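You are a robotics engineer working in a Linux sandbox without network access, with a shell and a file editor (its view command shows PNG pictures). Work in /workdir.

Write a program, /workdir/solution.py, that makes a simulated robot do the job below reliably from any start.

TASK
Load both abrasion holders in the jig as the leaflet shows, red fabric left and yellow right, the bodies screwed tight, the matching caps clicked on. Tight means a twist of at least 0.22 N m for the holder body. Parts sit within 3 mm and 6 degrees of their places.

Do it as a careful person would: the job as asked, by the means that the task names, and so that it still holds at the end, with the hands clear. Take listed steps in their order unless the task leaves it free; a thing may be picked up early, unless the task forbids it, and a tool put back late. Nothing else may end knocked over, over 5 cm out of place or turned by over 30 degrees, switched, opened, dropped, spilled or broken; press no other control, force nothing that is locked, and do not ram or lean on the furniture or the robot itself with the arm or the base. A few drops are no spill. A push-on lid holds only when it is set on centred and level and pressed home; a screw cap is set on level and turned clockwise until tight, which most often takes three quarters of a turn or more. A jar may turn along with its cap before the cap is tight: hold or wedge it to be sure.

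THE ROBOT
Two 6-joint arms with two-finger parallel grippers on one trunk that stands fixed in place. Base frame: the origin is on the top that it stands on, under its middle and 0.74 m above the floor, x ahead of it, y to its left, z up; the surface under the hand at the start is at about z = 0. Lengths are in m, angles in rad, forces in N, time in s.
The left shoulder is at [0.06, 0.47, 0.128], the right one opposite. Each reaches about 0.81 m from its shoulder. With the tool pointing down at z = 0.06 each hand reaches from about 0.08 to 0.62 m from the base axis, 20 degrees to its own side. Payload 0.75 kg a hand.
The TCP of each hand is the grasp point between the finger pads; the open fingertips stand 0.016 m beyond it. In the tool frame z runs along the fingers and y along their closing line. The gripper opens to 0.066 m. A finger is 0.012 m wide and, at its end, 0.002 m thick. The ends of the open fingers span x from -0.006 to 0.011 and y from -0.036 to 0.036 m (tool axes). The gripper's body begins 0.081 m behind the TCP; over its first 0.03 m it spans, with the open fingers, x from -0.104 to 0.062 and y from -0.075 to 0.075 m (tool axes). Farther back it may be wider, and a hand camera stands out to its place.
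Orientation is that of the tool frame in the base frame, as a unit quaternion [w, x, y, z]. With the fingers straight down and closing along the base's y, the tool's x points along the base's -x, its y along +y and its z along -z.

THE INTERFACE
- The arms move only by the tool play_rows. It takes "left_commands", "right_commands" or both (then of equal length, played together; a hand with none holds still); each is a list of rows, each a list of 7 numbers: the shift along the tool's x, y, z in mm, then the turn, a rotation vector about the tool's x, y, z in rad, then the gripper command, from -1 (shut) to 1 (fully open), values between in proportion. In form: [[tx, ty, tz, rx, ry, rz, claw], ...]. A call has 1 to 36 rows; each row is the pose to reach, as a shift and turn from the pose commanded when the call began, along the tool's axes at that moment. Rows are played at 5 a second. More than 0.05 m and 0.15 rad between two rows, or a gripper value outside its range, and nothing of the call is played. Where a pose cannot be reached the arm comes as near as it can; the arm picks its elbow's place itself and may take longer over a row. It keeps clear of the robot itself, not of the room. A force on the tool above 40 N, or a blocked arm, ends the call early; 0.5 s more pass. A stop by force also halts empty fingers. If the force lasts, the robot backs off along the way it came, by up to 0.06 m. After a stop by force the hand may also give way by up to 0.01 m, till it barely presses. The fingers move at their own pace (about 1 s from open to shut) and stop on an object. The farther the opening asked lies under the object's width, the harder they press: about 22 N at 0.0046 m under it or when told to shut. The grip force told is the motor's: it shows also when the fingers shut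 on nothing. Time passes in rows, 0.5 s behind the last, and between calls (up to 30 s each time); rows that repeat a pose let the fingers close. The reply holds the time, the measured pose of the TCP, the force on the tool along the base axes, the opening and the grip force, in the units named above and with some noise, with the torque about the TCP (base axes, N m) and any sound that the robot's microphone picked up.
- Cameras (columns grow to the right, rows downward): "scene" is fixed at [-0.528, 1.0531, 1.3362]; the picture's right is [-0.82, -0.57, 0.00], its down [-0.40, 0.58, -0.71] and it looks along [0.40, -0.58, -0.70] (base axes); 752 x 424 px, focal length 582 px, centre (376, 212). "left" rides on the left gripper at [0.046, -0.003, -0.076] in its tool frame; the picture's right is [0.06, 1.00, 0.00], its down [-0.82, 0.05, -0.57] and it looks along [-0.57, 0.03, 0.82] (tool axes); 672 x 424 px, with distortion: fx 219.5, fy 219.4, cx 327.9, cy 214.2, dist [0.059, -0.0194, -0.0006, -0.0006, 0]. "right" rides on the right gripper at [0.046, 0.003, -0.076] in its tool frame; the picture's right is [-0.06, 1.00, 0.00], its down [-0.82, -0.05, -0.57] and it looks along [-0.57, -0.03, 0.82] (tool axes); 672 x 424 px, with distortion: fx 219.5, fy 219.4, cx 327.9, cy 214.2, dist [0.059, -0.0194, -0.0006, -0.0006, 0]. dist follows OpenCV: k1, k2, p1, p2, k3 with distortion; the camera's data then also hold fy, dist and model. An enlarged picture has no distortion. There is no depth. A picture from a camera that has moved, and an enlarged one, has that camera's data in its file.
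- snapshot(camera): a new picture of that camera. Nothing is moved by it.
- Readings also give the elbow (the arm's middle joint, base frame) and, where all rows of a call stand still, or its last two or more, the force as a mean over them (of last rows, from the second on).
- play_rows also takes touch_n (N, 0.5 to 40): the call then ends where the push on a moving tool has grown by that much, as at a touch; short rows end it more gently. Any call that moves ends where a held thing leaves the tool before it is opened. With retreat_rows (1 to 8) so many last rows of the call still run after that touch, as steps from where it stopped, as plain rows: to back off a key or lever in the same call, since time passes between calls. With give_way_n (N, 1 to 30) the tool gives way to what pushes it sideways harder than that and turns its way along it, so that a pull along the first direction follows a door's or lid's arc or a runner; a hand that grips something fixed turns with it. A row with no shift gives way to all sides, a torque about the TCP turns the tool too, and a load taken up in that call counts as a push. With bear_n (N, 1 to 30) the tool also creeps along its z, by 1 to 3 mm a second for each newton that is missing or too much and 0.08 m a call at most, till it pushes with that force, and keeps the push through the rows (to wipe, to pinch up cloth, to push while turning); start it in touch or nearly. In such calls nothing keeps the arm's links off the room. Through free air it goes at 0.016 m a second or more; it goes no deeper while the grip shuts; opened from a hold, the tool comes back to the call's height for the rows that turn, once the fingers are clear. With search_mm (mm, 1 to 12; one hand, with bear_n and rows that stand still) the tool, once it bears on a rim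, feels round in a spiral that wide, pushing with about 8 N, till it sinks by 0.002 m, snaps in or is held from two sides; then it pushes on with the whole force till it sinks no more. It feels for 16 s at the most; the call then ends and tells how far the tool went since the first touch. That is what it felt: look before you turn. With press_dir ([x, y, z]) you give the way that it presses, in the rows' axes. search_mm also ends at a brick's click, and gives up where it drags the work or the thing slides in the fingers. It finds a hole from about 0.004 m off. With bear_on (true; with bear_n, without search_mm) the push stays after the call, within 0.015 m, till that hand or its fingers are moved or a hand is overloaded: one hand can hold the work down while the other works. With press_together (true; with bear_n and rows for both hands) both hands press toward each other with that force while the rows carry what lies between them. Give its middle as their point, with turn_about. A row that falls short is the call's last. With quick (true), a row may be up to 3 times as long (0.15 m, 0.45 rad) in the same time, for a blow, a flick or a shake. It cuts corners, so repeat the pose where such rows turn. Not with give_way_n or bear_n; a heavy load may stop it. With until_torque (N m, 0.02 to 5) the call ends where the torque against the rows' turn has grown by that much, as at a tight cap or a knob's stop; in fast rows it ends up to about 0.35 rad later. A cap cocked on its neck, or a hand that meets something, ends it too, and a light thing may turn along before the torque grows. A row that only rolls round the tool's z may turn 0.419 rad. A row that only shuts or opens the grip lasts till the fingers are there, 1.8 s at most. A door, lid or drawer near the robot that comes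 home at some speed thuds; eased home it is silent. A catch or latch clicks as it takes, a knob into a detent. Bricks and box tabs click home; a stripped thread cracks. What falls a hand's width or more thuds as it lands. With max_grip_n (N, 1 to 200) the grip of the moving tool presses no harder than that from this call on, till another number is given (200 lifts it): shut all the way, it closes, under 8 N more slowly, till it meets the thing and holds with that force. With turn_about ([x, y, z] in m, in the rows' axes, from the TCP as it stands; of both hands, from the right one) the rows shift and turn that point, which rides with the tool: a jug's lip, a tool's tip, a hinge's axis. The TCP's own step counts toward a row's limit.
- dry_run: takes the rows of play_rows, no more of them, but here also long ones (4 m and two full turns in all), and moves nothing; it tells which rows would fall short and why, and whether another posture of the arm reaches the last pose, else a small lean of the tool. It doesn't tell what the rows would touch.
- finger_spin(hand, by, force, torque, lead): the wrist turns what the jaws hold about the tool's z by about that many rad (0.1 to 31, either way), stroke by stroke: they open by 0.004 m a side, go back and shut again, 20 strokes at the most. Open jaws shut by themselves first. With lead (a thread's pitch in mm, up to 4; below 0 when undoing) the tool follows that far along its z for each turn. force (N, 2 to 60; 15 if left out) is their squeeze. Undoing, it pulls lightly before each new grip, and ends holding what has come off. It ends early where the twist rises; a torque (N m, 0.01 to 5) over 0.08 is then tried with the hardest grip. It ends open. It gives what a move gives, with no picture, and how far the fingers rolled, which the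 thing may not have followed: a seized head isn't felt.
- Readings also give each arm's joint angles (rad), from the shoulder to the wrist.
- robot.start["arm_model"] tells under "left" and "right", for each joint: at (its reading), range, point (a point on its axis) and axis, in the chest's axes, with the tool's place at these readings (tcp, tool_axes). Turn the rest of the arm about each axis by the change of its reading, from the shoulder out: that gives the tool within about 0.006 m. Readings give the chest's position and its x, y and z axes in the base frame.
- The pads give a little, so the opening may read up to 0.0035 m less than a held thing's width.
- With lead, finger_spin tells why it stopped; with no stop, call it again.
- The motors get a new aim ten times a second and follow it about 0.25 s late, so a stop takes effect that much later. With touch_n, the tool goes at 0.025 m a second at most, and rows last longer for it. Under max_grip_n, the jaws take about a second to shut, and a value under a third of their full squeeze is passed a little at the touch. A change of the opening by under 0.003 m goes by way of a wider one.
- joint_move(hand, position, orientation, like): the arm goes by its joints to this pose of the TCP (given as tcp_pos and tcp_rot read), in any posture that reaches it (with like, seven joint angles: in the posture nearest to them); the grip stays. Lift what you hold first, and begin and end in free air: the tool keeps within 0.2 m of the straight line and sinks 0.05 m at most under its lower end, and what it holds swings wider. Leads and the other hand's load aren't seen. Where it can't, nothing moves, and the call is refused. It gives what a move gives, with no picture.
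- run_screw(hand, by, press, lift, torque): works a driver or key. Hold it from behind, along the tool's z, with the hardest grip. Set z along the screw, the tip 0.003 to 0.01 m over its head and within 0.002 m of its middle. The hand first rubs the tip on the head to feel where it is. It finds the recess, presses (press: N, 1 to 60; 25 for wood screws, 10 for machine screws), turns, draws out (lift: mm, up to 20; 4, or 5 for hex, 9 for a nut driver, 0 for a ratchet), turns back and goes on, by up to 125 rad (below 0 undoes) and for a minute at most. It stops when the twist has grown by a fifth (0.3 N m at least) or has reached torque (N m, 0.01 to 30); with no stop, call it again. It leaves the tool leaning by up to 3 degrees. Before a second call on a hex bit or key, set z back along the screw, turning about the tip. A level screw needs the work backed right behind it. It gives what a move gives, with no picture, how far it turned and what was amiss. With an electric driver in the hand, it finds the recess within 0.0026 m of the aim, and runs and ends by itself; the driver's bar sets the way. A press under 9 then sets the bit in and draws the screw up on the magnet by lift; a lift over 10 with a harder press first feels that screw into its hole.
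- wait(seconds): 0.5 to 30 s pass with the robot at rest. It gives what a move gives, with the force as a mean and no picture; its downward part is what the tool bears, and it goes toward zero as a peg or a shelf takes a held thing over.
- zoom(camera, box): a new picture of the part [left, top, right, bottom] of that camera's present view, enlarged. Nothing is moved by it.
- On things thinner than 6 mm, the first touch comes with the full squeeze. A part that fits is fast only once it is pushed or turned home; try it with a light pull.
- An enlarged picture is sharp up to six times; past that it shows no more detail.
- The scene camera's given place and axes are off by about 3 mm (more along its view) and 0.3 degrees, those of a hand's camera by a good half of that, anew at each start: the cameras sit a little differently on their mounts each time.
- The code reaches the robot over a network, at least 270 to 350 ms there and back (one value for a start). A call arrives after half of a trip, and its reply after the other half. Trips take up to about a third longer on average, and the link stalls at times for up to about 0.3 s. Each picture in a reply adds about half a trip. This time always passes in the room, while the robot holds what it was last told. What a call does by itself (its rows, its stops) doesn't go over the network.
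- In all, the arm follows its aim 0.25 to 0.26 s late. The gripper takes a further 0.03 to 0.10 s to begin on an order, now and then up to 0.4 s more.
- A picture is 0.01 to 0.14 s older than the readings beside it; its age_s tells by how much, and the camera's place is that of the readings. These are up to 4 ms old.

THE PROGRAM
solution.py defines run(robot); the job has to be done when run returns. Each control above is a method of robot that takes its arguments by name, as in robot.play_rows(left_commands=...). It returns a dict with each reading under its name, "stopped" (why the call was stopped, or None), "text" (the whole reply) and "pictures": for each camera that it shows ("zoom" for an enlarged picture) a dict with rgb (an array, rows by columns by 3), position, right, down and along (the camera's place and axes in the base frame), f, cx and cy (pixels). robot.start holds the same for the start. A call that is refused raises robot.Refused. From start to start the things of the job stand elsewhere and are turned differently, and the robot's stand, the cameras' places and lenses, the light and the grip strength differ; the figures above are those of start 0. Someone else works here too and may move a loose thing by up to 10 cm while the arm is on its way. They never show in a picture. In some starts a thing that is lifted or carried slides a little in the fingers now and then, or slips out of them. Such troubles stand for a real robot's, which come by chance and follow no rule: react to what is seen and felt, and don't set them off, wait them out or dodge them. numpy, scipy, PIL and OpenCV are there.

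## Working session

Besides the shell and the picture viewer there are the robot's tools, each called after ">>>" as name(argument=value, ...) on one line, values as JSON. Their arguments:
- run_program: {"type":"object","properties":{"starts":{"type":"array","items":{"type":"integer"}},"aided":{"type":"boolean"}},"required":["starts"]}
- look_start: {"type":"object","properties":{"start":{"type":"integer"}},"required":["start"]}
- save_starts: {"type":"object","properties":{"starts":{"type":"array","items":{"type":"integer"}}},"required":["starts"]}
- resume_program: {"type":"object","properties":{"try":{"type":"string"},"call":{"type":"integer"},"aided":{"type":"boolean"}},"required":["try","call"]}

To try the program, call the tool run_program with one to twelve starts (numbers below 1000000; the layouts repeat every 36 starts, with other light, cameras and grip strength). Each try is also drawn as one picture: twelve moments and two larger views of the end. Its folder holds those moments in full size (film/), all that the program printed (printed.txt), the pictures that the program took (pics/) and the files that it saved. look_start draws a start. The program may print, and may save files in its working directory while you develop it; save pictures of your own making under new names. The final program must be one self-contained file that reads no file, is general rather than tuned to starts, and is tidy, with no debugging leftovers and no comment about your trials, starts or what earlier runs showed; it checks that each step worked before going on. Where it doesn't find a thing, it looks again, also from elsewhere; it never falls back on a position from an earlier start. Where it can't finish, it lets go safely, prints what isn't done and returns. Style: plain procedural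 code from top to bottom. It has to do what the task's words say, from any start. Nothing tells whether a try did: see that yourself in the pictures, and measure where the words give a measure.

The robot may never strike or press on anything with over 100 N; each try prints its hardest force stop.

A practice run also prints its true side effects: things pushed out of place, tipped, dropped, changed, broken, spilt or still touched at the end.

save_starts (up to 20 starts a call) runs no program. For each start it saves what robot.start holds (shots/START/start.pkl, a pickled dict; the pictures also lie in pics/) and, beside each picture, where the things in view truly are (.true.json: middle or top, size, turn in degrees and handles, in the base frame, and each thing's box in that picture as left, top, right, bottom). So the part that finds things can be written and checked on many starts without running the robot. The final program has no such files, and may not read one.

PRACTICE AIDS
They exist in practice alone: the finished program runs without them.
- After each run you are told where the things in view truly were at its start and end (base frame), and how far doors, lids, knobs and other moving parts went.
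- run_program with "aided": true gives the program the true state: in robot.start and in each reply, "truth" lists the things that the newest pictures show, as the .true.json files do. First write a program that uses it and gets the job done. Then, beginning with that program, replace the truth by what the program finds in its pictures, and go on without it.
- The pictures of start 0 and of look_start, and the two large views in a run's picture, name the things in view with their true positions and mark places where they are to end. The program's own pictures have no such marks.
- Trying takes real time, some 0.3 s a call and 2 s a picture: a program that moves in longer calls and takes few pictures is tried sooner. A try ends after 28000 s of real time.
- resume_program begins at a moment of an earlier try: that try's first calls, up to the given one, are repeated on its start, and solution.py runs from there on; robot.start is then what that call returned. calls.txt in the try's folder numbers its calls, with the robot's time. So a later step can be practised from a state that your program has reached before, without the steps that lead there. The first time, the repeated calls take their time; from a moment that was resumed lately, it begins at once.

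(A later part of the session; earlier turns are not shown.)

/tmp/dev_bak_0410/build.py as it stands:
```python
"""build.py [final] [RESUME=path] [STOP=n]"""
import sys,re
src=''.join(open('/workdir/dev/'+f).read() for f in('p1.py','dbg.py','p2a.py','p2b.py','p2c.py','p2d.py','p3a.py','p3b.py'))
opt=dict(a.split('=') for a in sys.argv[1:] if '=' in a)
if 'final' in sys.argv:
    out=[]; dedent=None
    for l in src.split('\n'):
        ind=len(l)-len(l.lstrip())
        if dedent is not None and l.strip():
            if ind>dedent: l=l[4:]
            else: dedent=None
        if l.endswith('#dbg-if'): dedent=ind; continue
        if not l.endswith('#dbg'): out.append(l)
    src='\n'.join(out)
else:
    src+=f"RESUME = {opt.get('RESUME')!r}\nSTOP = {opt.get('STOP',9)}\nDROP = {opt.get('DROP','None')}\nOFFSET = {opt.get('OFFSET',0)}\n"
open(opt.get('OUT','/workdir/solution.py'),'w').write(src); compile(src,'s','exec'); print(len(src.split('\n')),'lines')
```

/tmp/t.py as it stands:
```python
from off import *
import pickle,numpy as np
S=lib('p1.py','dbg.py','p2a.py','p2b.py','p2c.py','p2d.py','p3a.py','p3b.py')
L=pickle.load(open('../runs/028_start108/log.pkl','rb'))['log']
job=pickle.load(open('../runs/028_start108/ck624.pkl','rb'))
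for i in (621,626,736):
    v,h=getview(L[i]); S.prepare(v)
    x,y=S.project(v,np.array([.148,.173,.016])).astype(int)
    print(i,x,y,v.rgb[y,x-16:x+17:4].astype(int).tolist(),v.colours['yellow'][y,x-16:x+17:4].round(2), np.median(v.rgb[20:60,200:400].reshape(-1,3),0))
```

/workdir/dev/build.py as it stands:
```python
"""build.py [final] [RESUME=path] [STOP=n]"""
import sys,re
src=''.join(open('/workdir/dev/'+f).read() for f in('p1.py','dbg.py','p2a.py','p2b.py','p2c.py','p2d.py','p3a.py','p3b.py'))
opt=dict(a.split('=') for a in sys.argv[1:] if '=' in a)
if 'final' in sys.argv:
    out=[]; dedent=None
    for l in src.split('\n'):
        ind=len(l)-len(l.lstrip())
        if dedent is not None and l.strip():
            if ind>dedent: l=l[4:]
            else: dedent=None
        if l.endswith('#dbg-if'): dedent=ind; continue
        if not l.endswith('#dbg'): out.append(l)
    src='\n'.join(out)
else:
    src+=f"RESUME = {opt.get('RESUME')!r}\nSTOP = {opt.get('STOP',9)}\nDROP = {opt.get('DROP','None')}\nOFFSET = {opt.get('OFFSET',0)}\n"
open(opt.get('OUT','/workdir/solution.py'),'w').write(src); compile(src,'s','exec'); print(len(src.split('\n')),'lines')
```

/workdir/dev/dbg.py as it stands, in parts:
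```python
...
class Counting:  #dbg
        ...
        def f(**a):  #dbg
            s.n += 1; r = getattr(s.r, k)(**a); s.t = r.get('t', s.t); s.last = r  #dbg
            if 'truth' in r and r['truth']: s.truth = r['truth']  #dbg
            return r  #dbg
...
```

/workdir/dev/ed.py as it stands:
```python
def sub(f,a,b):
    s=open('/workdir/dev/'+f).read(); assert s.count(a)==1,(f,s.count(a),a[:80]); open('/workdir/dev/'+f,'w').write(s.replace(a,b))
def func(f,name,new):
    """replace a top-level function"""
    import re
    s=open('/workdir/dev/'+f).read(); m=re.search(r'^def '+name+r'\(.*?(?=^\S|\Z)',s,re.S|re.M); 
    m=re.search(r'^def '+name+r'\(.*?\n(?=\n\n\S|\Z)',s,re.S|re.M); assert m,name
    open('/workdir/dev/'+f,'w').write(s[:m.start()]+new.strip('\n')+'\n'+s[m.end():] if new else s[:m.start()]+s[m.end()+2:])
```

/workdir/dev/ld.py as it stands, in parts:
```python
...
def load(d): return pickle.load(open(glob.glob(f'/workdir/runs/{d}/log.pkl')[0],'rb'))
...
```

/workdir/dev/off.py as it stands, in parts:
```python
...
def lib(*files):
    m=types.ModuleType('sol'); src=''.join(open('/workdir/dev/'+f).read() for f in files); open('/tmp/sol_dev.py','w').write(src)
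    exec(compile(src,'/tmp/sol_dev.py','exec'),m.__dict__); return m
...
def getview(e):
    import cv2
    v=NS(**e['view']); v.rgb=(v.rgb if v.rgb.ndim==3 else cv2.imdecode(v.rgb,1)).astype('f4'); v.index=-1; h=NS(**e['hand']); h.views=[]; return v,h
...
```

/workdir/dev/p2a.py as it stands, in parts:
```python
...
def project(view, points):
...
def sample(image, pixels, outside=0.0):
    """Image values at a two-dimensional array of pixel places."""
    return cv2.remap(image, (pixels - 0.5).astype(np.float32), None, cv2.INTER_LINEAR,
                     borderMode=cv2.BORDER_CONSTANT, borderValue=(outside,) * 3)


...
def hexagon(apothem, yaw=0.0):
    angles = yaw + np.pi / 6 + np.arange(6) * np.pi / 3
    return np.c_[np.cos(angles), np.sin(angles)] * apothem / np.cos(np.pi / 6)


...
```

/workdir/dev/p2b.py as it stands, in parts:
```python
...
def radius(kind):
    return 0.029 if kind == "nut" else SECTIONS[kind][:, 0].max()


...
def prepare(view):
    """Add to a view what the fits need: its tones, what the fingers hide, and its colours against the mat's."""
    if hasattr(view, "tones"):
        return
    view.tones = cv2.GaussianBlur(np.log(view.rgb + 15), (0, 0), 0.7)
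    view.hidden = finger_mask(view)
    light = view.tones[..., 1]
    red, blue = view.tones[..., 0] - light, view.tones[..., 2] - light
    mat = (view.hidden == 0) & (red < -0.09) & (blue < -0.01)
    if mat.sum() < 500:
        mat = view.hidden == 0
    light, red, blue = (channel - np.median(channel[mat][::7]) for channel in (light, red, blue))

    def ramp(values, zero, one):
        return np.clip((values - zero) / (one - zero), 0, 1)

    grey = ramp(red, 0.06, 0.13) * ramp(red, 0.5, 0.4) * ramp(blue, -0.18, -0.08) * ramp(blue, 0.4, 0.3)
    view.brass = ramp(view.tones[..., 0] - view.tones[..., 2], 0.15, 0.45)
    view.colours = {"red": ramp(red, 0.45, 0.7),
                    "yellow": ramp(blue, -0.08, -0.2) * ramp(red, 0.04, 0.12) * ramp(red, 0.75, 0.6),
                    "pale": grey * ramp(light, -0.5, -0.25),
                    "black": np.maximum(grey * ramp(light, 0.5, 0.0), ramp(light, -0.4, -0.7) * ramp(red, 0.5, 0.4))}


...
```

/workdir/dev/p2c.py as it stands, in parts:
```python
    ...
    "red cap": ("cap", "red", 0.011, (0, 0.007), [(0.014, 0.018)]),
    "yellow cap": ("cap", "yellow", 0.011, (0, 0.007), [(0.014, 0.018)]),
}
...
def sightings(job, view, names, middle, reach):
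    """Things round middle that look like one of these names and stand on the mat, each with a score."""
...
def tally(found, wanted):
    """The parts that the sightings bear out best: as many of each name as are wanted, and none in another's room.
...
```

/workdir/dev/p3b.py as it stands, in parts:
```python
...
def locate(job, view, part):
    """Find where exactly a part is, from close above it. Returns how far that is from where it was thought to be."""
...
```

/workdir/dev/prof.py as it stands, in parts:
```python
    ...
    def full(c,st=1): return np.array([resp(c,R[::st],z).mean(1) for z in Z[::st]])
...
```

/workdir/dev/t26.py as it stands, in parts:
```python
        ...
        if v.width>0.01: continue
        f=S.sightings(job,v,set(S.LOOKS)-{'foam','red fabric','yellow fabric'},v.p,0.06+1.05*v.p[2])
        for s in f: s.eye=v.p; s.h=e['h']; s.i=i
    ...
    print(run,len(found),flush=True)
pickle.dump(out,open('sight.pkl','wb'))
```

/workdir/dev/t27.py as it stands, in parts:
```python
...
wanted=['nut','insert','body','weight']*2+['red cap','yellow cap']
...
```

```bash
cd /workdir/dev; cat > t28.py <<'E'
from off import *
import pickle,numpy as np,re,cv2
S=lib('p1.py','dbg.py','p2a.py','p2b.py','p2c.py','p2d.py','p3a.py','p3b.py')
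tiles=[]
for run in sorted(glob.glob('../runs/02[678]_start*')):
    notes=open(run+'/notes.txt').read(); L=pickle.load(open(run+'/log.pkl','rb'))['log']; row=[]
    for c in('red','yellow'):
        m=[x for x in re.findall(r'seen (\d+) %s cap ([\d.]+)'%c,notes) if float(x[1])>.5]
        if not m: continue
        e=L[int(m[0][0])]; v,h=getview(e); S.prepare(v); f=e['fits'][-1]['fit']; v.p,v.R=e['fits'][-1]['pose']
        px=S.project(v,f.p+np.c_[np.r_[S.hexagon(.002),S.hexagon(.005)],np.full(12,.0159)]@f.R.T)[None]
        light=v.tones[...,1]; red=v.tones[...,0]-light; blue=v.tones[...,2]-light
        mat=(v.hidden==0)&(red<-.09)&(blue<-.01)
        row.append(c[0]+' '+' '.join('%5.2f'%(S.sample(ch,px).mean()-np.median(ch[mat])) for ch in(light,red,blue))+' c=%.2f p=%.2f'%(S.sample(v.colours[c],px).mean(),S.sample(v.colours['pale'],px).mean()))
    print(run[-11:],' | '.join(row),flush=True); del L
E
python t28.py
```

```text
026_start72 r -0.37  0.95  0.06 c=1.00 p=0.00
026_start73 r -0.39  1.03  0.04 c=1.00 p=0.00
026_start74 
026_start75 r -0.39  0.85  0.06 c=1.00 p=0.00 | y  0.32  0.18 -0.10 c=0.20 p=0.76
026_start77 r -0.31  0.96  0.05 c=1.00 p=0.00 | y  0.41  0.20 -0.22 c=1.00 p=0.00
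026_start78 r -0.51  1.21  0.05 c=1.00 p=0.00
026_start79 r -0.54  1.09  0.04 c=1.00 p=0.00
026_start80 r -0.55  1.06  0.03 c=1.00 p=0.00 | y  0.44  0.18 -0.56 c=1.00 p=0.00
027_start76 r  0.38  0.24 -0.11 c=0.00 p=0.69 | y  0.48  0.24 -0.34 c=1.00 p=0.00
027_start81 r -0.64  1.21  0.04 c=1.00 p=0.00 | y  0.51  0.29 -0.68 c=1.00 p=0.00
027_start82 r -0.51  1.19  0.04 c=1.00 p=0.00 | y  0.48  0.23 -0.63 c=1.00 p=0.00
027_start83 r -0.52  1.27  0.04 c=1.00 p=0.00 | y  0.03  0.26  0.02 c=0.00 p=1.00
027_start84 r -0.58  1.22  0.04 c=1.00 p=0.00 | y  0.55  0.25 -0.78 c=1.00 p=0.00
027_start85 r -0.34  1.00  0.07 c=1.00 p=0.00 | y  0.42  0.26 -0.33 c=1.00 p=0.00
027_start86 r -0.45  1.06  0.04 c=1.00 p=0.00 | y  0.53  0.24 -0.57 c=1.00 p=0.00
027_start87 r -0.50  1.20  0.05 c=1.00 p=0.00 | y  0.53  0.26 -0.61 c=1.00 p=0.00
28_start108 r -0.32  0.85  0.07 c=1.00 p=0.00 | y  0.37  0.18 -0.02 c=0.00 p=1.00
28_start109 r -0.38  1.05  0.06 c=1.00 p=0.00 | y  0.54  0.28 -0.60 c=1.00 p=0.00
28_start110 r -0.40  1.07  0.06 c=1.00 p=0.00 | y  0.53  0.22 -0.49 c=1.00 p=0.00
28_start111 r -0.46  1.14  0.05 c=1.00 p=0.00 | y  0.49  0.27 -0.58 c=1.00 p=0.00
028_start88 r -0.25  0.91  0.07 c=1.00 p=0.00 | y  0.43  0.22 -0.50 c=1.00 p=0.00
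028_start89 r -0.52  1.19  0.05 c=1.00 p=0.00 | y  0.54  0.23 -0.59 c=1.00 p=0.00
028_start90 r -0.60  1.23  0.04 c=1.00 p=0.00 | y  0.40  0.21 -0.26 c=1.00 p=0.00
028_start91 r -0.58  1.19  0.04 c=1.00 p=0.00 | y  0.50  0.28 -0.59 c=1.00 p=0.00
```

```bash
cd /workdir/dev; grep -n "seen [0-9]* \(red\|yellow\) cap" ../runs/027_start76/notes.txt ../runs/027_start83/notes.txt ../runs/026_start75/notes.txt; a=$(grep -o -m1 "seen [0-9]* red cap" ../runs/027_start76/notes.txt | cut -d' ' -f2);  b=$(grep -o -m1 "seen [0-9]* yellow cap" ../runs/027_start83/notes.txt | cut -d' ' -f2); python show.py 027_start76 $a full; cp /tmp/m.png /tmp/a.png; python show.py 027_start83 $b full; python -c "
import cv2,numpy as np
cv2.imwrite('/tmp/m.png',np.hstack([cv2.imread('/tmp/a.png'),cv2.imread('/tmp/m.png')]))"
```

```text
../runs/027_start76/notes.txt:487:   seen 501 red cap 0.83 [-0.87  0.4   1.65] [0. 0. 1.]
../runs/027_start76/notes.txt:516:   seen 523 yellow cap 0.85 [-0.6  -1.16  1.53] [-0.  0.  1.]
../runs/027_start83/notes.txt:417:   seen 444 red cap 0.85 [-1.04  0.52  2.26] [ 0. -0.  1.]
../runs/027_start83/notes.txt:432:   seen 462 yellow cap 0.76 [-0.15  0.63  2.35] [ 0. -0.  1.]
../runs/027_start83/notes.txt:565:   seen 576 red cap 0.85 [ 0.2  -0.18  1.49] [0. 0. 1.]
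../runs/027_start83/notes.txt:612:   seen 615 yellow cap 0.84 [0.37 1.16 2.02] [ 0. -0.  1.]
../runs/027_start83/notes.txt:628:   seen 632 yellow cap 0.85 [ 0.78 -0.21  1.82] [-0.  0.  1.]
../runs/026_start75/notes.txt:493:   seen 535 red cap 0.86 [-1.31 -0.16  1.85] [0. 0. 1.]
../runs/026_start75/notes.txt:510:   seen 565 red cap 0.86 [ 0.09 -0.12  1.39] [0. 0. 1.]
../runs/026_start75/notes.txt:537:   seen 588 yellow cap 0.83 [-0.02  0.73  1.83] [-0. -0.  1.]
../runs/026_start75/notes.txt:551:   seen 605 yellow cap 0.82 [ 0.56 -1.94  2.07] [-0.  0.  1.]
```

View /tmp/m.png

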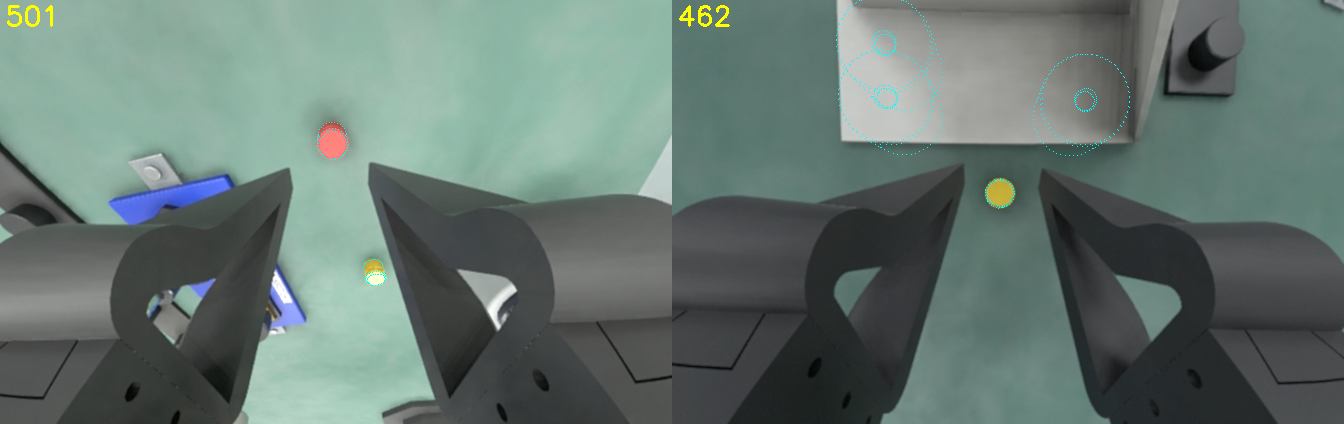

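```bash
cd /workdir/dev; cat > /tmp/e.py <<'E'
from ed import *
sub('p2b.py','''    view.colours = {"red": ramp(red, 0.45, 0.7),
                    "yellow": ramp(blue, -0.08, -0.2) * ramp(red, 0.04, 0.12) * ramp(red, 0.75, 0.6),
''','''    warm = ramp(red, 0.04, 0.12) * ramp(red, 0.75, 0.6)
    view.colours = {"red": ramp(red, 0.45, 0.7),
                    "yellow": warm * ramp(blue, -0.08, -0.2),
                    "glossy yellow": warm * ramp(blue - 0.4 * np.maximum(light, 0), -0.07, -0.17),
''')
sub('p2c.py','''"yellow cap": ("cap", "yellow",''','''"yellow cap": ("cap", "glossy yellow",''')
E
PYTHONPATH=.:$PYTHONPATH python /tmp/e.py; cp sight.pkl sight_old.pkl; sed -e "s/set(S.LOOKS)-{'foam','red fabric','yellow fabric'}/{'yellow cap'}/; s/sight.pkl/sight_y.pkl/" t26.py > /tmp/t.py; PYTHONPATH=.:$PYTHONPATH python /tmp/t.py >/dev/null; cat > /tmp/t2.py <<'E'
from off import *
import pickle,numpy as np
A=pickle.load(open('sight_old.pkl','rb'));B=pickle.load(open('sight_y.pkl','rb'))
for run,d in A.items():
    sp=[t['centre'] for t in d['truth'] if t['name']=='spindle']; off=d['jig'][:2]-(np.mean(sp,0)[:2]-[.1,0])
    p=[np.array(t['centre'][:2])+off for t in d['truth'] if t['name']=='yellow marker cap'][0]
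    o=[]
    for D in (A,B):
        f=[s for s in D[run]['found'] if s.name=='yellow cap' and s.score>0]
        o.append('%s false %s'%([round(float(s.score),2) for s in f if np.linalg.norm(s.p[:2]-p)<.03],[(round(float(s.score),2),*(s.p[:2]*1000).astype(int).tolist()) for s in f if np.linalg.norm(s.p[:2]-p)>=.03 and s.score>.15]))
    print(run[4:],' -> '.join(o))
E
PYTHONPATH=.:$PYTHONPATH python /tmp/t2.py
```

```text
start72 [0.52, 0.58, 0.79, 0.65] false [(0.24, 237, 125), (0.17, 272, 125), (0.27, 243, 149), (0.41, 259, 123), (0.36, 274, 129), (0.19, 466, -414), (0.33, 243, 164), (0.32, 241, 137), (0.18, 248, 165), (0.29, 243, 141), (0.16, 279, 155)] -> [0.83, 0.13, 0.6, 1.02, 1.0] false [(0.23, 237, 125), (0.16, 272, 125), (0.26, 243, 149), (0.39, 259, 123), (0.35, 274, 129), (0.3, 457, -416), (0.33, 243, 164), (0.32, 242, 139), (0.18, 248, 165), (0.29, 243, 141), (0.2, 279, 154)]
start73 [1.05, 0.9] false [(0.2, 313, -132), (0.24, 305, -97), (0.17, 339, -100), (0.24, 295, 306), (0.23, 316, 315), (0.15, 304, 278), (0.2, 300, 309), (0.29, 333, 283), (0.37, 336, 302)] -> [1.05, 0.9] false [(0.2, 300, -114), (0.2, 305, -96), (0.2, 338, -102), (0.24, 295, 306), (0.22, 316, 315), (0.19, 307, 278), (0.2, 300, 309), (0.29, 333, 283), (0.37, 336, 302)]
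start74 [0.83, 0.83, 0.38, 0.97, 1.03] false [(0.22, 266, -549), (0.38, 270, -548), (0.24, 265, -570), (0.3, 238, -569), (0.66, 358, 234), (0.25, 342, 230), (0.27, 356, 197), (0.23, 378, 203), (0.27, 359, 196)] -> [0.82, 0.82, 0.4, 0.96, 1.02] false [(0.2, 266, -549), (0.38, 270, -548), (0.29, 238, -569), (0.22, 265, -570), (0.66, 358, 234), (0.25, 342, 230), (0.19, 342, 210), (0.22, 357, 197), (0.23, 378, 203), (0.26, 359, 196)]
start75 [0.54, 0.71, 0.71] false [(0.22, 168, 91), (0.18, 40, -155), (0.25, 60, -121), (0.21, 199, 114), (0.25, 180, 120), (0.5, 179, 118), (0.17, 179, 83), (0.27, 60, -121), (0.32, 181, 100), (0.21, 67, -128), (0.17, 31, -124), (0.24, 175, 135), (0.32, 170, 112), (0.31, 208, 120), (0.19, 33, -127)] -> [0.55, 0.92, 1.06] false [(0.18, 40, -155), (0.24, 60, -121), (0.15, 168, 91), (0.27, 174, 121), (0.24, 200, 110), (0.49, 179, 118), (0.17, 179, 83), (0.26, 60, -121), (0.32, 181, 100), (0.23, 196, 134), (0.15, 70, -122), (0.17, 31, -124), (0.24, 175, 135), (0.31, 170, 112), (0.3, 208, 120), (0.17, 33, -127)]
start77 [0.93, 0.95, 0.71, 0.68] false [(0.48, 141, 128), (0.25, 256, -277), (0.23, 236, -272), (0.33, 247, -309), (0.18, 134, 111), (0.35, 161, 138), (0.24, 137, 146), (0.35, 162, 145), (0.31, 167, 121)] -> [0.98, 1.05, 0.95, 0.54] false [(0.47, 141, 128), (0.25, 256, -277), (0.23, 236, -272), (0.33, 247, -309), (0.34, 161, 138), (0.17, 134, 111), (0.23, 137, 146), (0.35, 162, 145), (0.3, 167, 121)]
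start78 [0.13, 1.01, 1.04] false [(0.22, 97, 45), (0.2, 99, 47), (0.23, 95, 40), (0.17, 272, 459), (0.18, 128, 40), (0.16, 98, 40), (0.17, 277, 436), (0.17, 243, 436), (0.3, 242, 457)] -> [0.14, 1.01, 1.04] false [(0.21, 97, 45), (0.19, 127, 41), (0.19, 99, 47), (0.22, 95, 40), (0.25, 128, 62), (0.18, 128, 40), (0.15, 98, 40), (0.17, 277, 436), (0.17, 243, 436), (0.3, 242, 457)]
start79 [0.98, 1.05] false [(0.17, 122, 21), (0.15, 92, 13), (0.24, 95, 15), (0.19, 132, 12), (0.21, 121, 17), (0.28, 105, 47), (0.21, 98, 10), (0.28, 386, 297), (0.2, 418, 321), (0.23, 108, 46), (0.26, 93, 24), (0.28, 131, 20), (0.21, 120, 10), (0.26, 429, 318)] -> [0.97, 1.05] false [(0.2, 101, -8), (0.25, 95, 15), (0.19, 132, 12), (0.26, 105, 47), (0.31, 98, 10), (0.28, 386, 297), (0.19, 418, 321), (0.17, 122, 46), (0.25, 93, 24), (0.27, 131, 20), (0.2, 120, 10), (0.26, 429, 318)]
start80 [0.48, 0.47, 0.97, 1.07] false [(0.17, 111, -201), (0.39, 140, -227), (0.17, 109, -218), (0.21, 132, -193), (0.21, 52, 171), (0.29, 86, 176), (0.16, 115, -202), (0.15, 52, 153), (0.3, 53, 188), (0.35, 64, 156), (0.23, 140, -209), (0.21, 83, 160), (0.16, 75, 194)] -> [0.47, 0.47, 0.96, 1.06] false [(0.17, 111, -201), (0.38, 140, -227), (0.17, 109, -218), (0.2, 132, -193), (0.2, 52, 171), (0.28, 86, 176), (0.15, 115, -202), (0.16, 52, 153), (0.3, 53, 188), (0.19, 82, 162), (0.22, 140, -209), (0.17, 75, 194), (0.22, 83, 160)]
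start76 [0.98, 0.96, 0.98, 0.9] false [(0.23, 126, 98), (0.3, 96, 96), (0.36, 263, -220), (0.25, 124, 102), (0.16, 298, -230), (0.17, 305, -211), (0.15, 279, -230), (0.35, 129, 115), (0.23, 100, 89), (0.26, 95, 112), (0.32, 295, -200), (0.27, 135, 95)] -> [0.93, 0.89, 0.93, 0.84] false [(0.29, 96, 96), (0.36, 263, -220), (0.23, 124, 102), (0.16, 298, -230), (0.17, 305, -211), (0.16, 279, -230), (0.35, 129, 115), (0.26, 95, 112), (0.22, 100, 89), (0.29, 295, -200), (0.27, 135, 95)]
start81 [0.86, 0.25, 1.07] false [(0.25, 298, 206), (0.17, 274, -318), (0.22, 289, -329), (0.19, 256, -348), (0.21, 273, -358), (0.3, 269, 218), (0.2, 266, 198), (0.18, 302, 212), (0.23, 270, 222), (0.17, 298, 193)] -> [0.86, 0.27, 1.07] false [(0.22, 298, 206), (0.32, 288, -328), (0.19, 256, -348), (0.22, 289, -329), (0.17, 289, -349), (0.31, 269, 218), (0.2, 266, 198), (0.24, 270, 222), (0.18, 302, 212), (0.17, 298, 193)]
start82 [1.02, 0.97] false [(0.23, 187, -333), (0.19, 195, -367), (0.36, 214, -369), (0.2, 246, 518), (0.2, 294, 520)] -> [1.01, 0.97] false [(0.17, 181, -342), (0.4, 192, -365), (0.42, 214, -332), (0.19, 195, -367), (0.36, 214, -369), (0.17, 256, 522), (0.23, 294, 520)]
start83 [0.98] false [(0.24, 174, -123), (0.29, 189, -89), (0.17, 192, -436), (0.17, 191, -457), (0.25, 221, -100), (0.31, 227, -460), (0.27, 209, -427), (0.25, 180, -125), (0.34, 179, -101), (0.31, 214, -116), (0.2, 228, -461), (0.19, 215, -118), (0.16, 210, -469), (0.3, 173, -83), (0.26, 178, -109), (0.31, 210, -89), (0.3, 181, -109), (0.38, 178, -81)] -> [0.97] false [(0.24, 174, -123), (0.16, 192, -436), (0.2, 218, -97), (0.16, 191, -457), (0.27, 209, -427), (0.27, 227, -460), (0.25, 180, -125), (0.33, 179, -101), (0.31, 214, -116), (0.2, 228, -461), (0.2, 215, -118), (0.15, 210, -469), (0.29, 173, -83),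 (0.25, 178, -109), (0.29, 210, -89), (0.29, 181, -109), (0.37, 178, -81)]
start84 [0.84, 0.9] false [(0.36, 77, -286), (0.28, 85, -319), (0.27, 111, -298), (0.31, 178, 121), (0.18, 153, 132), (0.19, 144, 107), (0.18, 149, 142), (0.26, 157, 105), (0.29, 153, 144), (0.21, 183, 127), (0.35, 145, 123)] -> [0.83, 0.9] false [(0.36, 77, -286), (0.27, 85, -319), (0.27, 111, -298), (0.27, 178, 121), (0.18, 154, 133), (0.18, 144, 107), (0.17, 149, 142), (0.26, 157, 105), (0.38, 173, 141), (0.29, 153, 144), (0.21, 183, 127), (0.35, 145, 123)]
start85 [1.0, 1.0] false [(0.2, 42, -169), (0.36, 63, -137), (0.15, 88, 7), (0.21, 42, -141), (0.17, 63, -176), (0.24, 63, -140), (0.31, 126, 7), (0.16, 115, 17), (0.17, 100, 33), (0.28, 63, -165), (0.16, 99, -5), (0.26, 91, 12), (0.26, 42, -152)] -> [1.0, 1.0] false [(0.2, 42, -169), (0.24, 126, 10), (0.18, 96, 23), (0.17, 63, -176), (0.21, 42, -141), (0.24, 63, -140), (0.2, 89, 3), (0.3, 126, 7), (0.15, 115, 17), (0.27, 63, -165), (0.25, 91, 12), (0.24, 42, -152)]
start86 [0.85, 0.4, 1.03, 0.98] false [(0.4, 181, -48), (0.36, 160, -58), (0.26, 185, -31), (0.18, 155, -21), (0.2, 179, -36), (0.17, 168, -4), (0.24, 160, -45), (0.22, 105, 262), (0.18, 137, 251), (0.22, 133, 283), (0.23, 156, -2), (0.29, 149, -27), (0.3, 186, -22)] -> [0.56, 0.68, 1.01, 0.97] false [(0.39, 181, -48), (0.21, 153, -19), (0.35, 160, -58), (0.25, 185, -31), (0.17, 155, -21), (0.22, 105, 262), (0.18, 137, 251), (0.21, 133, 283), (0.17, 184, -26), (0.23, 156, -2), (0.28, 149, -27), (0.29, 186, -22)]
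start87 [0.5, 0.97, 0.97] false [(0.28, 88, -67), (0.18, 98, -102), (0.16, 105, -102), (0.35, 123, -73), (0.19, 86, -44), (0.24, 84, -69), (0.27, 282, 353), (0.2, 317, 336), (0.2, 300, 364), (0.16, 122, -51), (0.16, 89, -50), (0.21, 117, -78), (0.17, 287, 354), (0.19, 320, 353)] -> [0.5, 0.97, 0.96] false [(0.28, 88, -67), (0.17, 98, -102), (0.16, 105, -102), (0.35, 123, -73), (0.18, 86, -44), (0.23, 84, -69), (0.23, 283, 353), (0.19, 297, 323), (0.15, 89, -50), (0.15, 122, -51), (0.16, 300, 364), (0.19, 117, -77), (0.16, 287, 354), (0.19, 320, 353)]
start108 [0.6, 0.91, 0.75, 0.62] false [(0.22, 238, 123), (0.3, 243, 146), (0.16, 271, 122), (0.22, 455, -417), (0.2, 244, 130), (0.23, 272, 151), (0.25, 476, -411), (0.27, 241, 161), (0.33, 241, 136), (0.18, 243, 139), (0.25, 246, 162)] -> [0.45, 0.91, 0.9, 0.74] false [(0.2, 238, 123), (0.29, 243, 146), (0.21, 455, -417), (0.21, 272, 151), (0.22, 477, -411), (0.27, 241, 161), (0.38, 241, 136), (0.18, 243, 139), (0.25, 246, 162)]
start109 [1.08, 0.98] false [(0.16, 311, -135), (0.26, 304, -100), (0.15, 293, 285), (0.18, 318, 312), (0.16, 328, 282), (0.17, 331, 283), (0.29, 321, 312), (0.31, 337, 299)] -> [1.07, 0.98] false [(0.16, 311, -135), (0.26, 304, -100), (0.15, 293, 285), (0.17, 318, 312), (0.15, 328, 282), (0.32, 321, 312), (0.17, 331, 283), (0.31, 337, 299)]
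start110 [0.82, 0.87, 0.25, 1.02, 1.05] false [(0.17, 232, -569), (0.33, 270, -553), (0.19, 239, -573), (0.25, 362, 232), (0.18, 341, 230), (0.36, 342, 228), (0.36, 356, 196), (0.24, 377, 222), (0.22, 377, 201), (0.27, 359, 195), (0.18, 343, 225)] -> [0.81, 0.87, 0.26, 1.01, 1.05] false [(0.16, 232, -569), (0.33, 270, -553), (0.18, 239, -573), (0.17, 376, 232), (0.3, 349, 233), (0.36, 342, 228), (0.36, 356, 196), (0.24, 377, 222), (0.22, 377, 201), (0.27, 359, 195), (0.18, 343, 225)]
start111 [0.68, 0.99, 1.04] false [(0.16, 39, -153), (0.21, 165, 95), (0.16, 199, 115), (0.28, 173, 123), (0.26, 61, -121), (0.36, 169, 94), (0.21, 170, 133), (0.35, 182, 100), (0.17, 193, 136), (0.22, 70, -122), (0.15, 32, -123), (0.23, 176, 136), (0.42, 209, 119), (0.33, 170, 112), (0.38, 209, 121)] -> [0.68, 0.99, 1.04] false [(0.17, 39, -153), (0.25, 173, 123), (0.26, 61, -121), (0.37, 169, 94), (0.21, 170, 133), (0.17, 61, -105), (0.16, 193, 136), (0.34, 182, 100), (0.21, 70, -122), (0.23, 176, 136), (0.41, 209, 119), (0.32, 170, 112), (0.38, 209, 121)]
start88 [0.99] false [(0.27, 139, 34), (0.25, 149, 25), (0.17, 122, 15), (0.34, 331, 363), (0.36, 112, 31), (0.27, 309, 358), (0.23, 309, 394), (0.23, 338, 379), (0.16, 340, 382)] -> [0.99] false [(0.31, 115, 38), (0.23, 147, 28), (0.24, 149, 25), (0.33, 331, 363), (0.35, 112, 31), (0.17, 149, 38), (0.27, 309, 358), (0.22, 309, 394), (0.22, 338, 379), (0.16, 340, 382)]
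start89 [0.84, 0.8, 1.0, 0.99] false [(0.15, 74, -192), (0.34, 260, 100), (0.24, 257, 138), (0.31, 82, -210), (0.21, 251, 107), (0.18, 288, 122), (0.43, 250, 128), (0.16, 252, 129), (0.16, 284, 117)] -> [0.84, 0.79, 0.97, 0.97] false [(0.31, 260, 100), (0.22, 257, 138), (0.31, 82, -210), (0.2, 251, 107), (0.17, 288, 122), (0.43, 250, 128), (0.15, 252, 129), (0.16, 284, 117)]
start90 [1.02, 1.01, 1.02] false [(0.25, 191, -313), (0.16, 48, 126), (0.22, 55, 147), (0.21, 186, -327), (0.18, 218, -315), (0.16, 194, -346), (0.28, 57, 148), (0.15, 25, 153), (0.38, 214, -348), (0.25, 50, 144), (0.16, 54, 161), (0.34, 35, 140)] -> [0.99, 1.01, 1.02] false [(0.18, 209, -349), (0.22, 191, -313), (0.15, 48, 126), (0.22, 55, 147), (0.21, 186, -327), (0.17, 218, -315), (0.19, 212, -348), (0.26, 57, 148), (0.38, 214, -348), (0.25, 50, 144), (0.16, 54, 161), (0.34, 35, 140)]
start91 [0.89, 0.18, 0.86, 0.95, 0.94] false [(0.18, 117, -132), (0.21, 150, -135), (0.16, 142, -106), (0.21, 137, -147), (0.17, 126, -111), (0.21, 158, -120), (0.22, 145, -100), (0.19, 118, -116), (0.2, 155, -107), (0.29, 262, 292), (0.2, 293, 310), (0.17, 292, 278), (0.21, 127, -91), (0.3, 121, -114), (0.23, 149, -126), (0.2, 279, 311), (0.23, 298, 309), (0.2, 276, 280)] -> [0.88, 0.2, 0.85, 0.92, 0.93] false [(0.16, 130, -145), (0.28, 123, -111), (0.2, 137, -147), (0.16, 126, -111), (0.2, 158, -120), (0.21, 145, -100), (0.18, 118, -116), (0.19, 155, -107), (0.29, 262, 292), (0.18, 293, 310), (0.17, 292, 278), (0.19, 127, -91), (0.29, 121, -114), (0.21, 149, -126), (0.2, 279, 311), (0.23, 298, 309), (0.2, 276, 280)]
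```

```bash
cd /workdir/dev; cat > /tmp/e.py <<'E'
from ed import *
func('p2c.py','tally','''def tally(found, wanted):
    """The parts that the sightings bear out best: as many of each name as are wanted, and none in another's room.

    Each is placed by a good sighting from nearly above it, since far ones may be centimetres off.
    """
    def gap(a, b):
        return np.linalg.norm((a.p - b.p)[:2])

    def alike(seen, within):
        return [other for other in found if other.name == seen.name and gap(seen, other) < within]

    found, parts = [seen for seen in found if seen.score > 0], []
    for seen in found:
        seen.votes = sum(other.score for other in alike(seen, 0.01))
    for voted in sorted(found, key=lambda seen: -seen.votes - seen.score):
        seen = max(alike(voted, 0.03), key=lambda other: other.score - 1.5 * other.aside)
        if voted.votes > 0.45 and sum(part.name == seen.name for part in parts) < wanted.count(seen.name) \\
                and all(gap(seen, part) > 0.8 * (radius(seen.kind) + radius(part.kind)) for part in parts):
            parts.append(seen)
    return parts
''')
E
PYTHONPATH=.:$PYTHONPATH python /tmp/e.py; python t27.py | tail -4; cat > /tmp/t.py <<'E'
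from off import *
import pickle,numpy as np
S=lib('p1.py','dbg.py','p2a.py','p2b.py','p2c.py','p2d.py','p3a.py','p3b.py')
L=pickle.load(open('../runs/028_start108/log.pkl','rb'))['log']
job=pickle.load(open('../runs/028_start108/ck624.pkl','rb'))
v,h=getview(L[621]); part=[p for p in job.parts if p.name=='yellow cap'][0]
print(S.locate(job,v,part),part.p, S.TEXT)
f=[]
for i in range(622,643):
    if L[i]['kind']=='pic':
        v,h=getview(L[i]); f+=S.sightings(job,v,{'yellow cap'},v.p,0.06+1.05*v.p[2])
print([p.p for p in S.tally(f,['yellow cap'])])
E
PYTHONPATH=.:$PYTHONPATH python /tmp/t.py
```

```text
026_start73 ['body']
027_start83 ['red cap']
028_start109 ['body']
new miss 3 [1.1 3.  5. ] [(4, '_start87', 'body'), (4, '_start85', 'insert'), (5, '_start79', 'nut'), (5, '_start77', 'insert'), (6, '_start85', 'nut')]
0.017691123045632792 [0.14750667 0.1732609  0.00176903] ['   seen -1 yellow cap 0.79 [-1.32 17.54  1.94] [-0. -0.  1.]']
[array([0.14800901, 0.17255693, 0.00030142])]
```

```bash
cd /workdir/runs; for r in 018* 019* 021* 022* 024* 025* 027* 028*; do awk -v r=$r '/^== checkpoint/{c=$4" "$5} /^!! trouble/ && /left the tool|left the tool|does not hold|does not sit in the fingers|not where it was|has been moved/{print r, c, substr($0,12,70)} /slid\?/{split($0,a," "); if (a[5]>a[4]+0.05) s[c]=1} END{for(k in s) print r,k,"SLID"}' $r/notes.txt; done | uniq | cut -c1-130 | head -60
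```

```text
018_start0 spindle t SLID
018_start0 yellow cap SLID
018_start1 spindle t SLID
018_start1 yellow cap SLID
018_start12 insert t the insert is not where it was
018_start14 spindle t SLID
019_start11 nut t SLID
019_start11 body t SLID
019_start12 spindle t SLID
019_start2 spindle t SLID
019_start3 nut t the left hand does not hold the nut
019_start3 red fabric SLID
019_start4 foam t the foam does not sit in the fingers as it should
019_start4 foam t SLID
019_start5 nut t the left arm was stopped (stopped in row 9 (left hand): the held thing
019_start5 nut t the left hand does not hold the nut
019_start5 spindle t SLID
019_start6 insert t SLID
019_start7 insert t the insert is not where it was
019_start8 spindle t SLID
019_start9 foam t the foam does not sit in the fingers as it should
019_start9 foam t SLID
021_start43 nut t the left arm was stopped (stopped in row 11 (left hand): the held thin
022_start11 body t the body is not where it was
022_start11 spindle t the right arm was stopped (stopped in row 20 (right hand): the held th
022_start11 nut t SLID
022_start11 body t SLID
022_start4 yellow cap the yellow cap is not where it was
022_start43 foam t the foam is not where it was
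022_start43 insert t the insert is not where it was
022_start43 spindle t SLID
024_start41 nut t the nut is not where it was
024_start47 nut t SLID
025_start47 yellow fabric SLID
027_start81 spindle t SLID
027_start82 insert t SLID
027_start83 nut t SLID
027_start84 nut t the left hand does not hold the nut
027_start84 spindle t SLID
027_start85 body t the left arm was stopped (stopped in row 9 (left hand): the held thing
027_start86 spindle t SLID
027_start87 nut t the right arm was stopped (stopped in row 6 (right hand): the held thi
027_start87 weight t the right arm was stopped (stopped in row 9 (right hand): the held thi
028_start108 insert t the right arm was stopped (stopped in row 10 (right hand): the held th
028_start108 body t the body is not where it was
028_start108 yellow cap the yellow cap is not where it was
028_start109 spindle t SLID
028_start110 spindle t SLID
028_start111 spindle t SLID
028_start88 foam t SLID
028_start89 red fabric SLID
028_start89 insert t SLID
028_start90 spindle t SLID
028_start90 insert t SLID
```

```bash
cd /workdir/dev; python build.py "DROP=[5,2,'spindle','cap']"
```

```text
2411 lines
```

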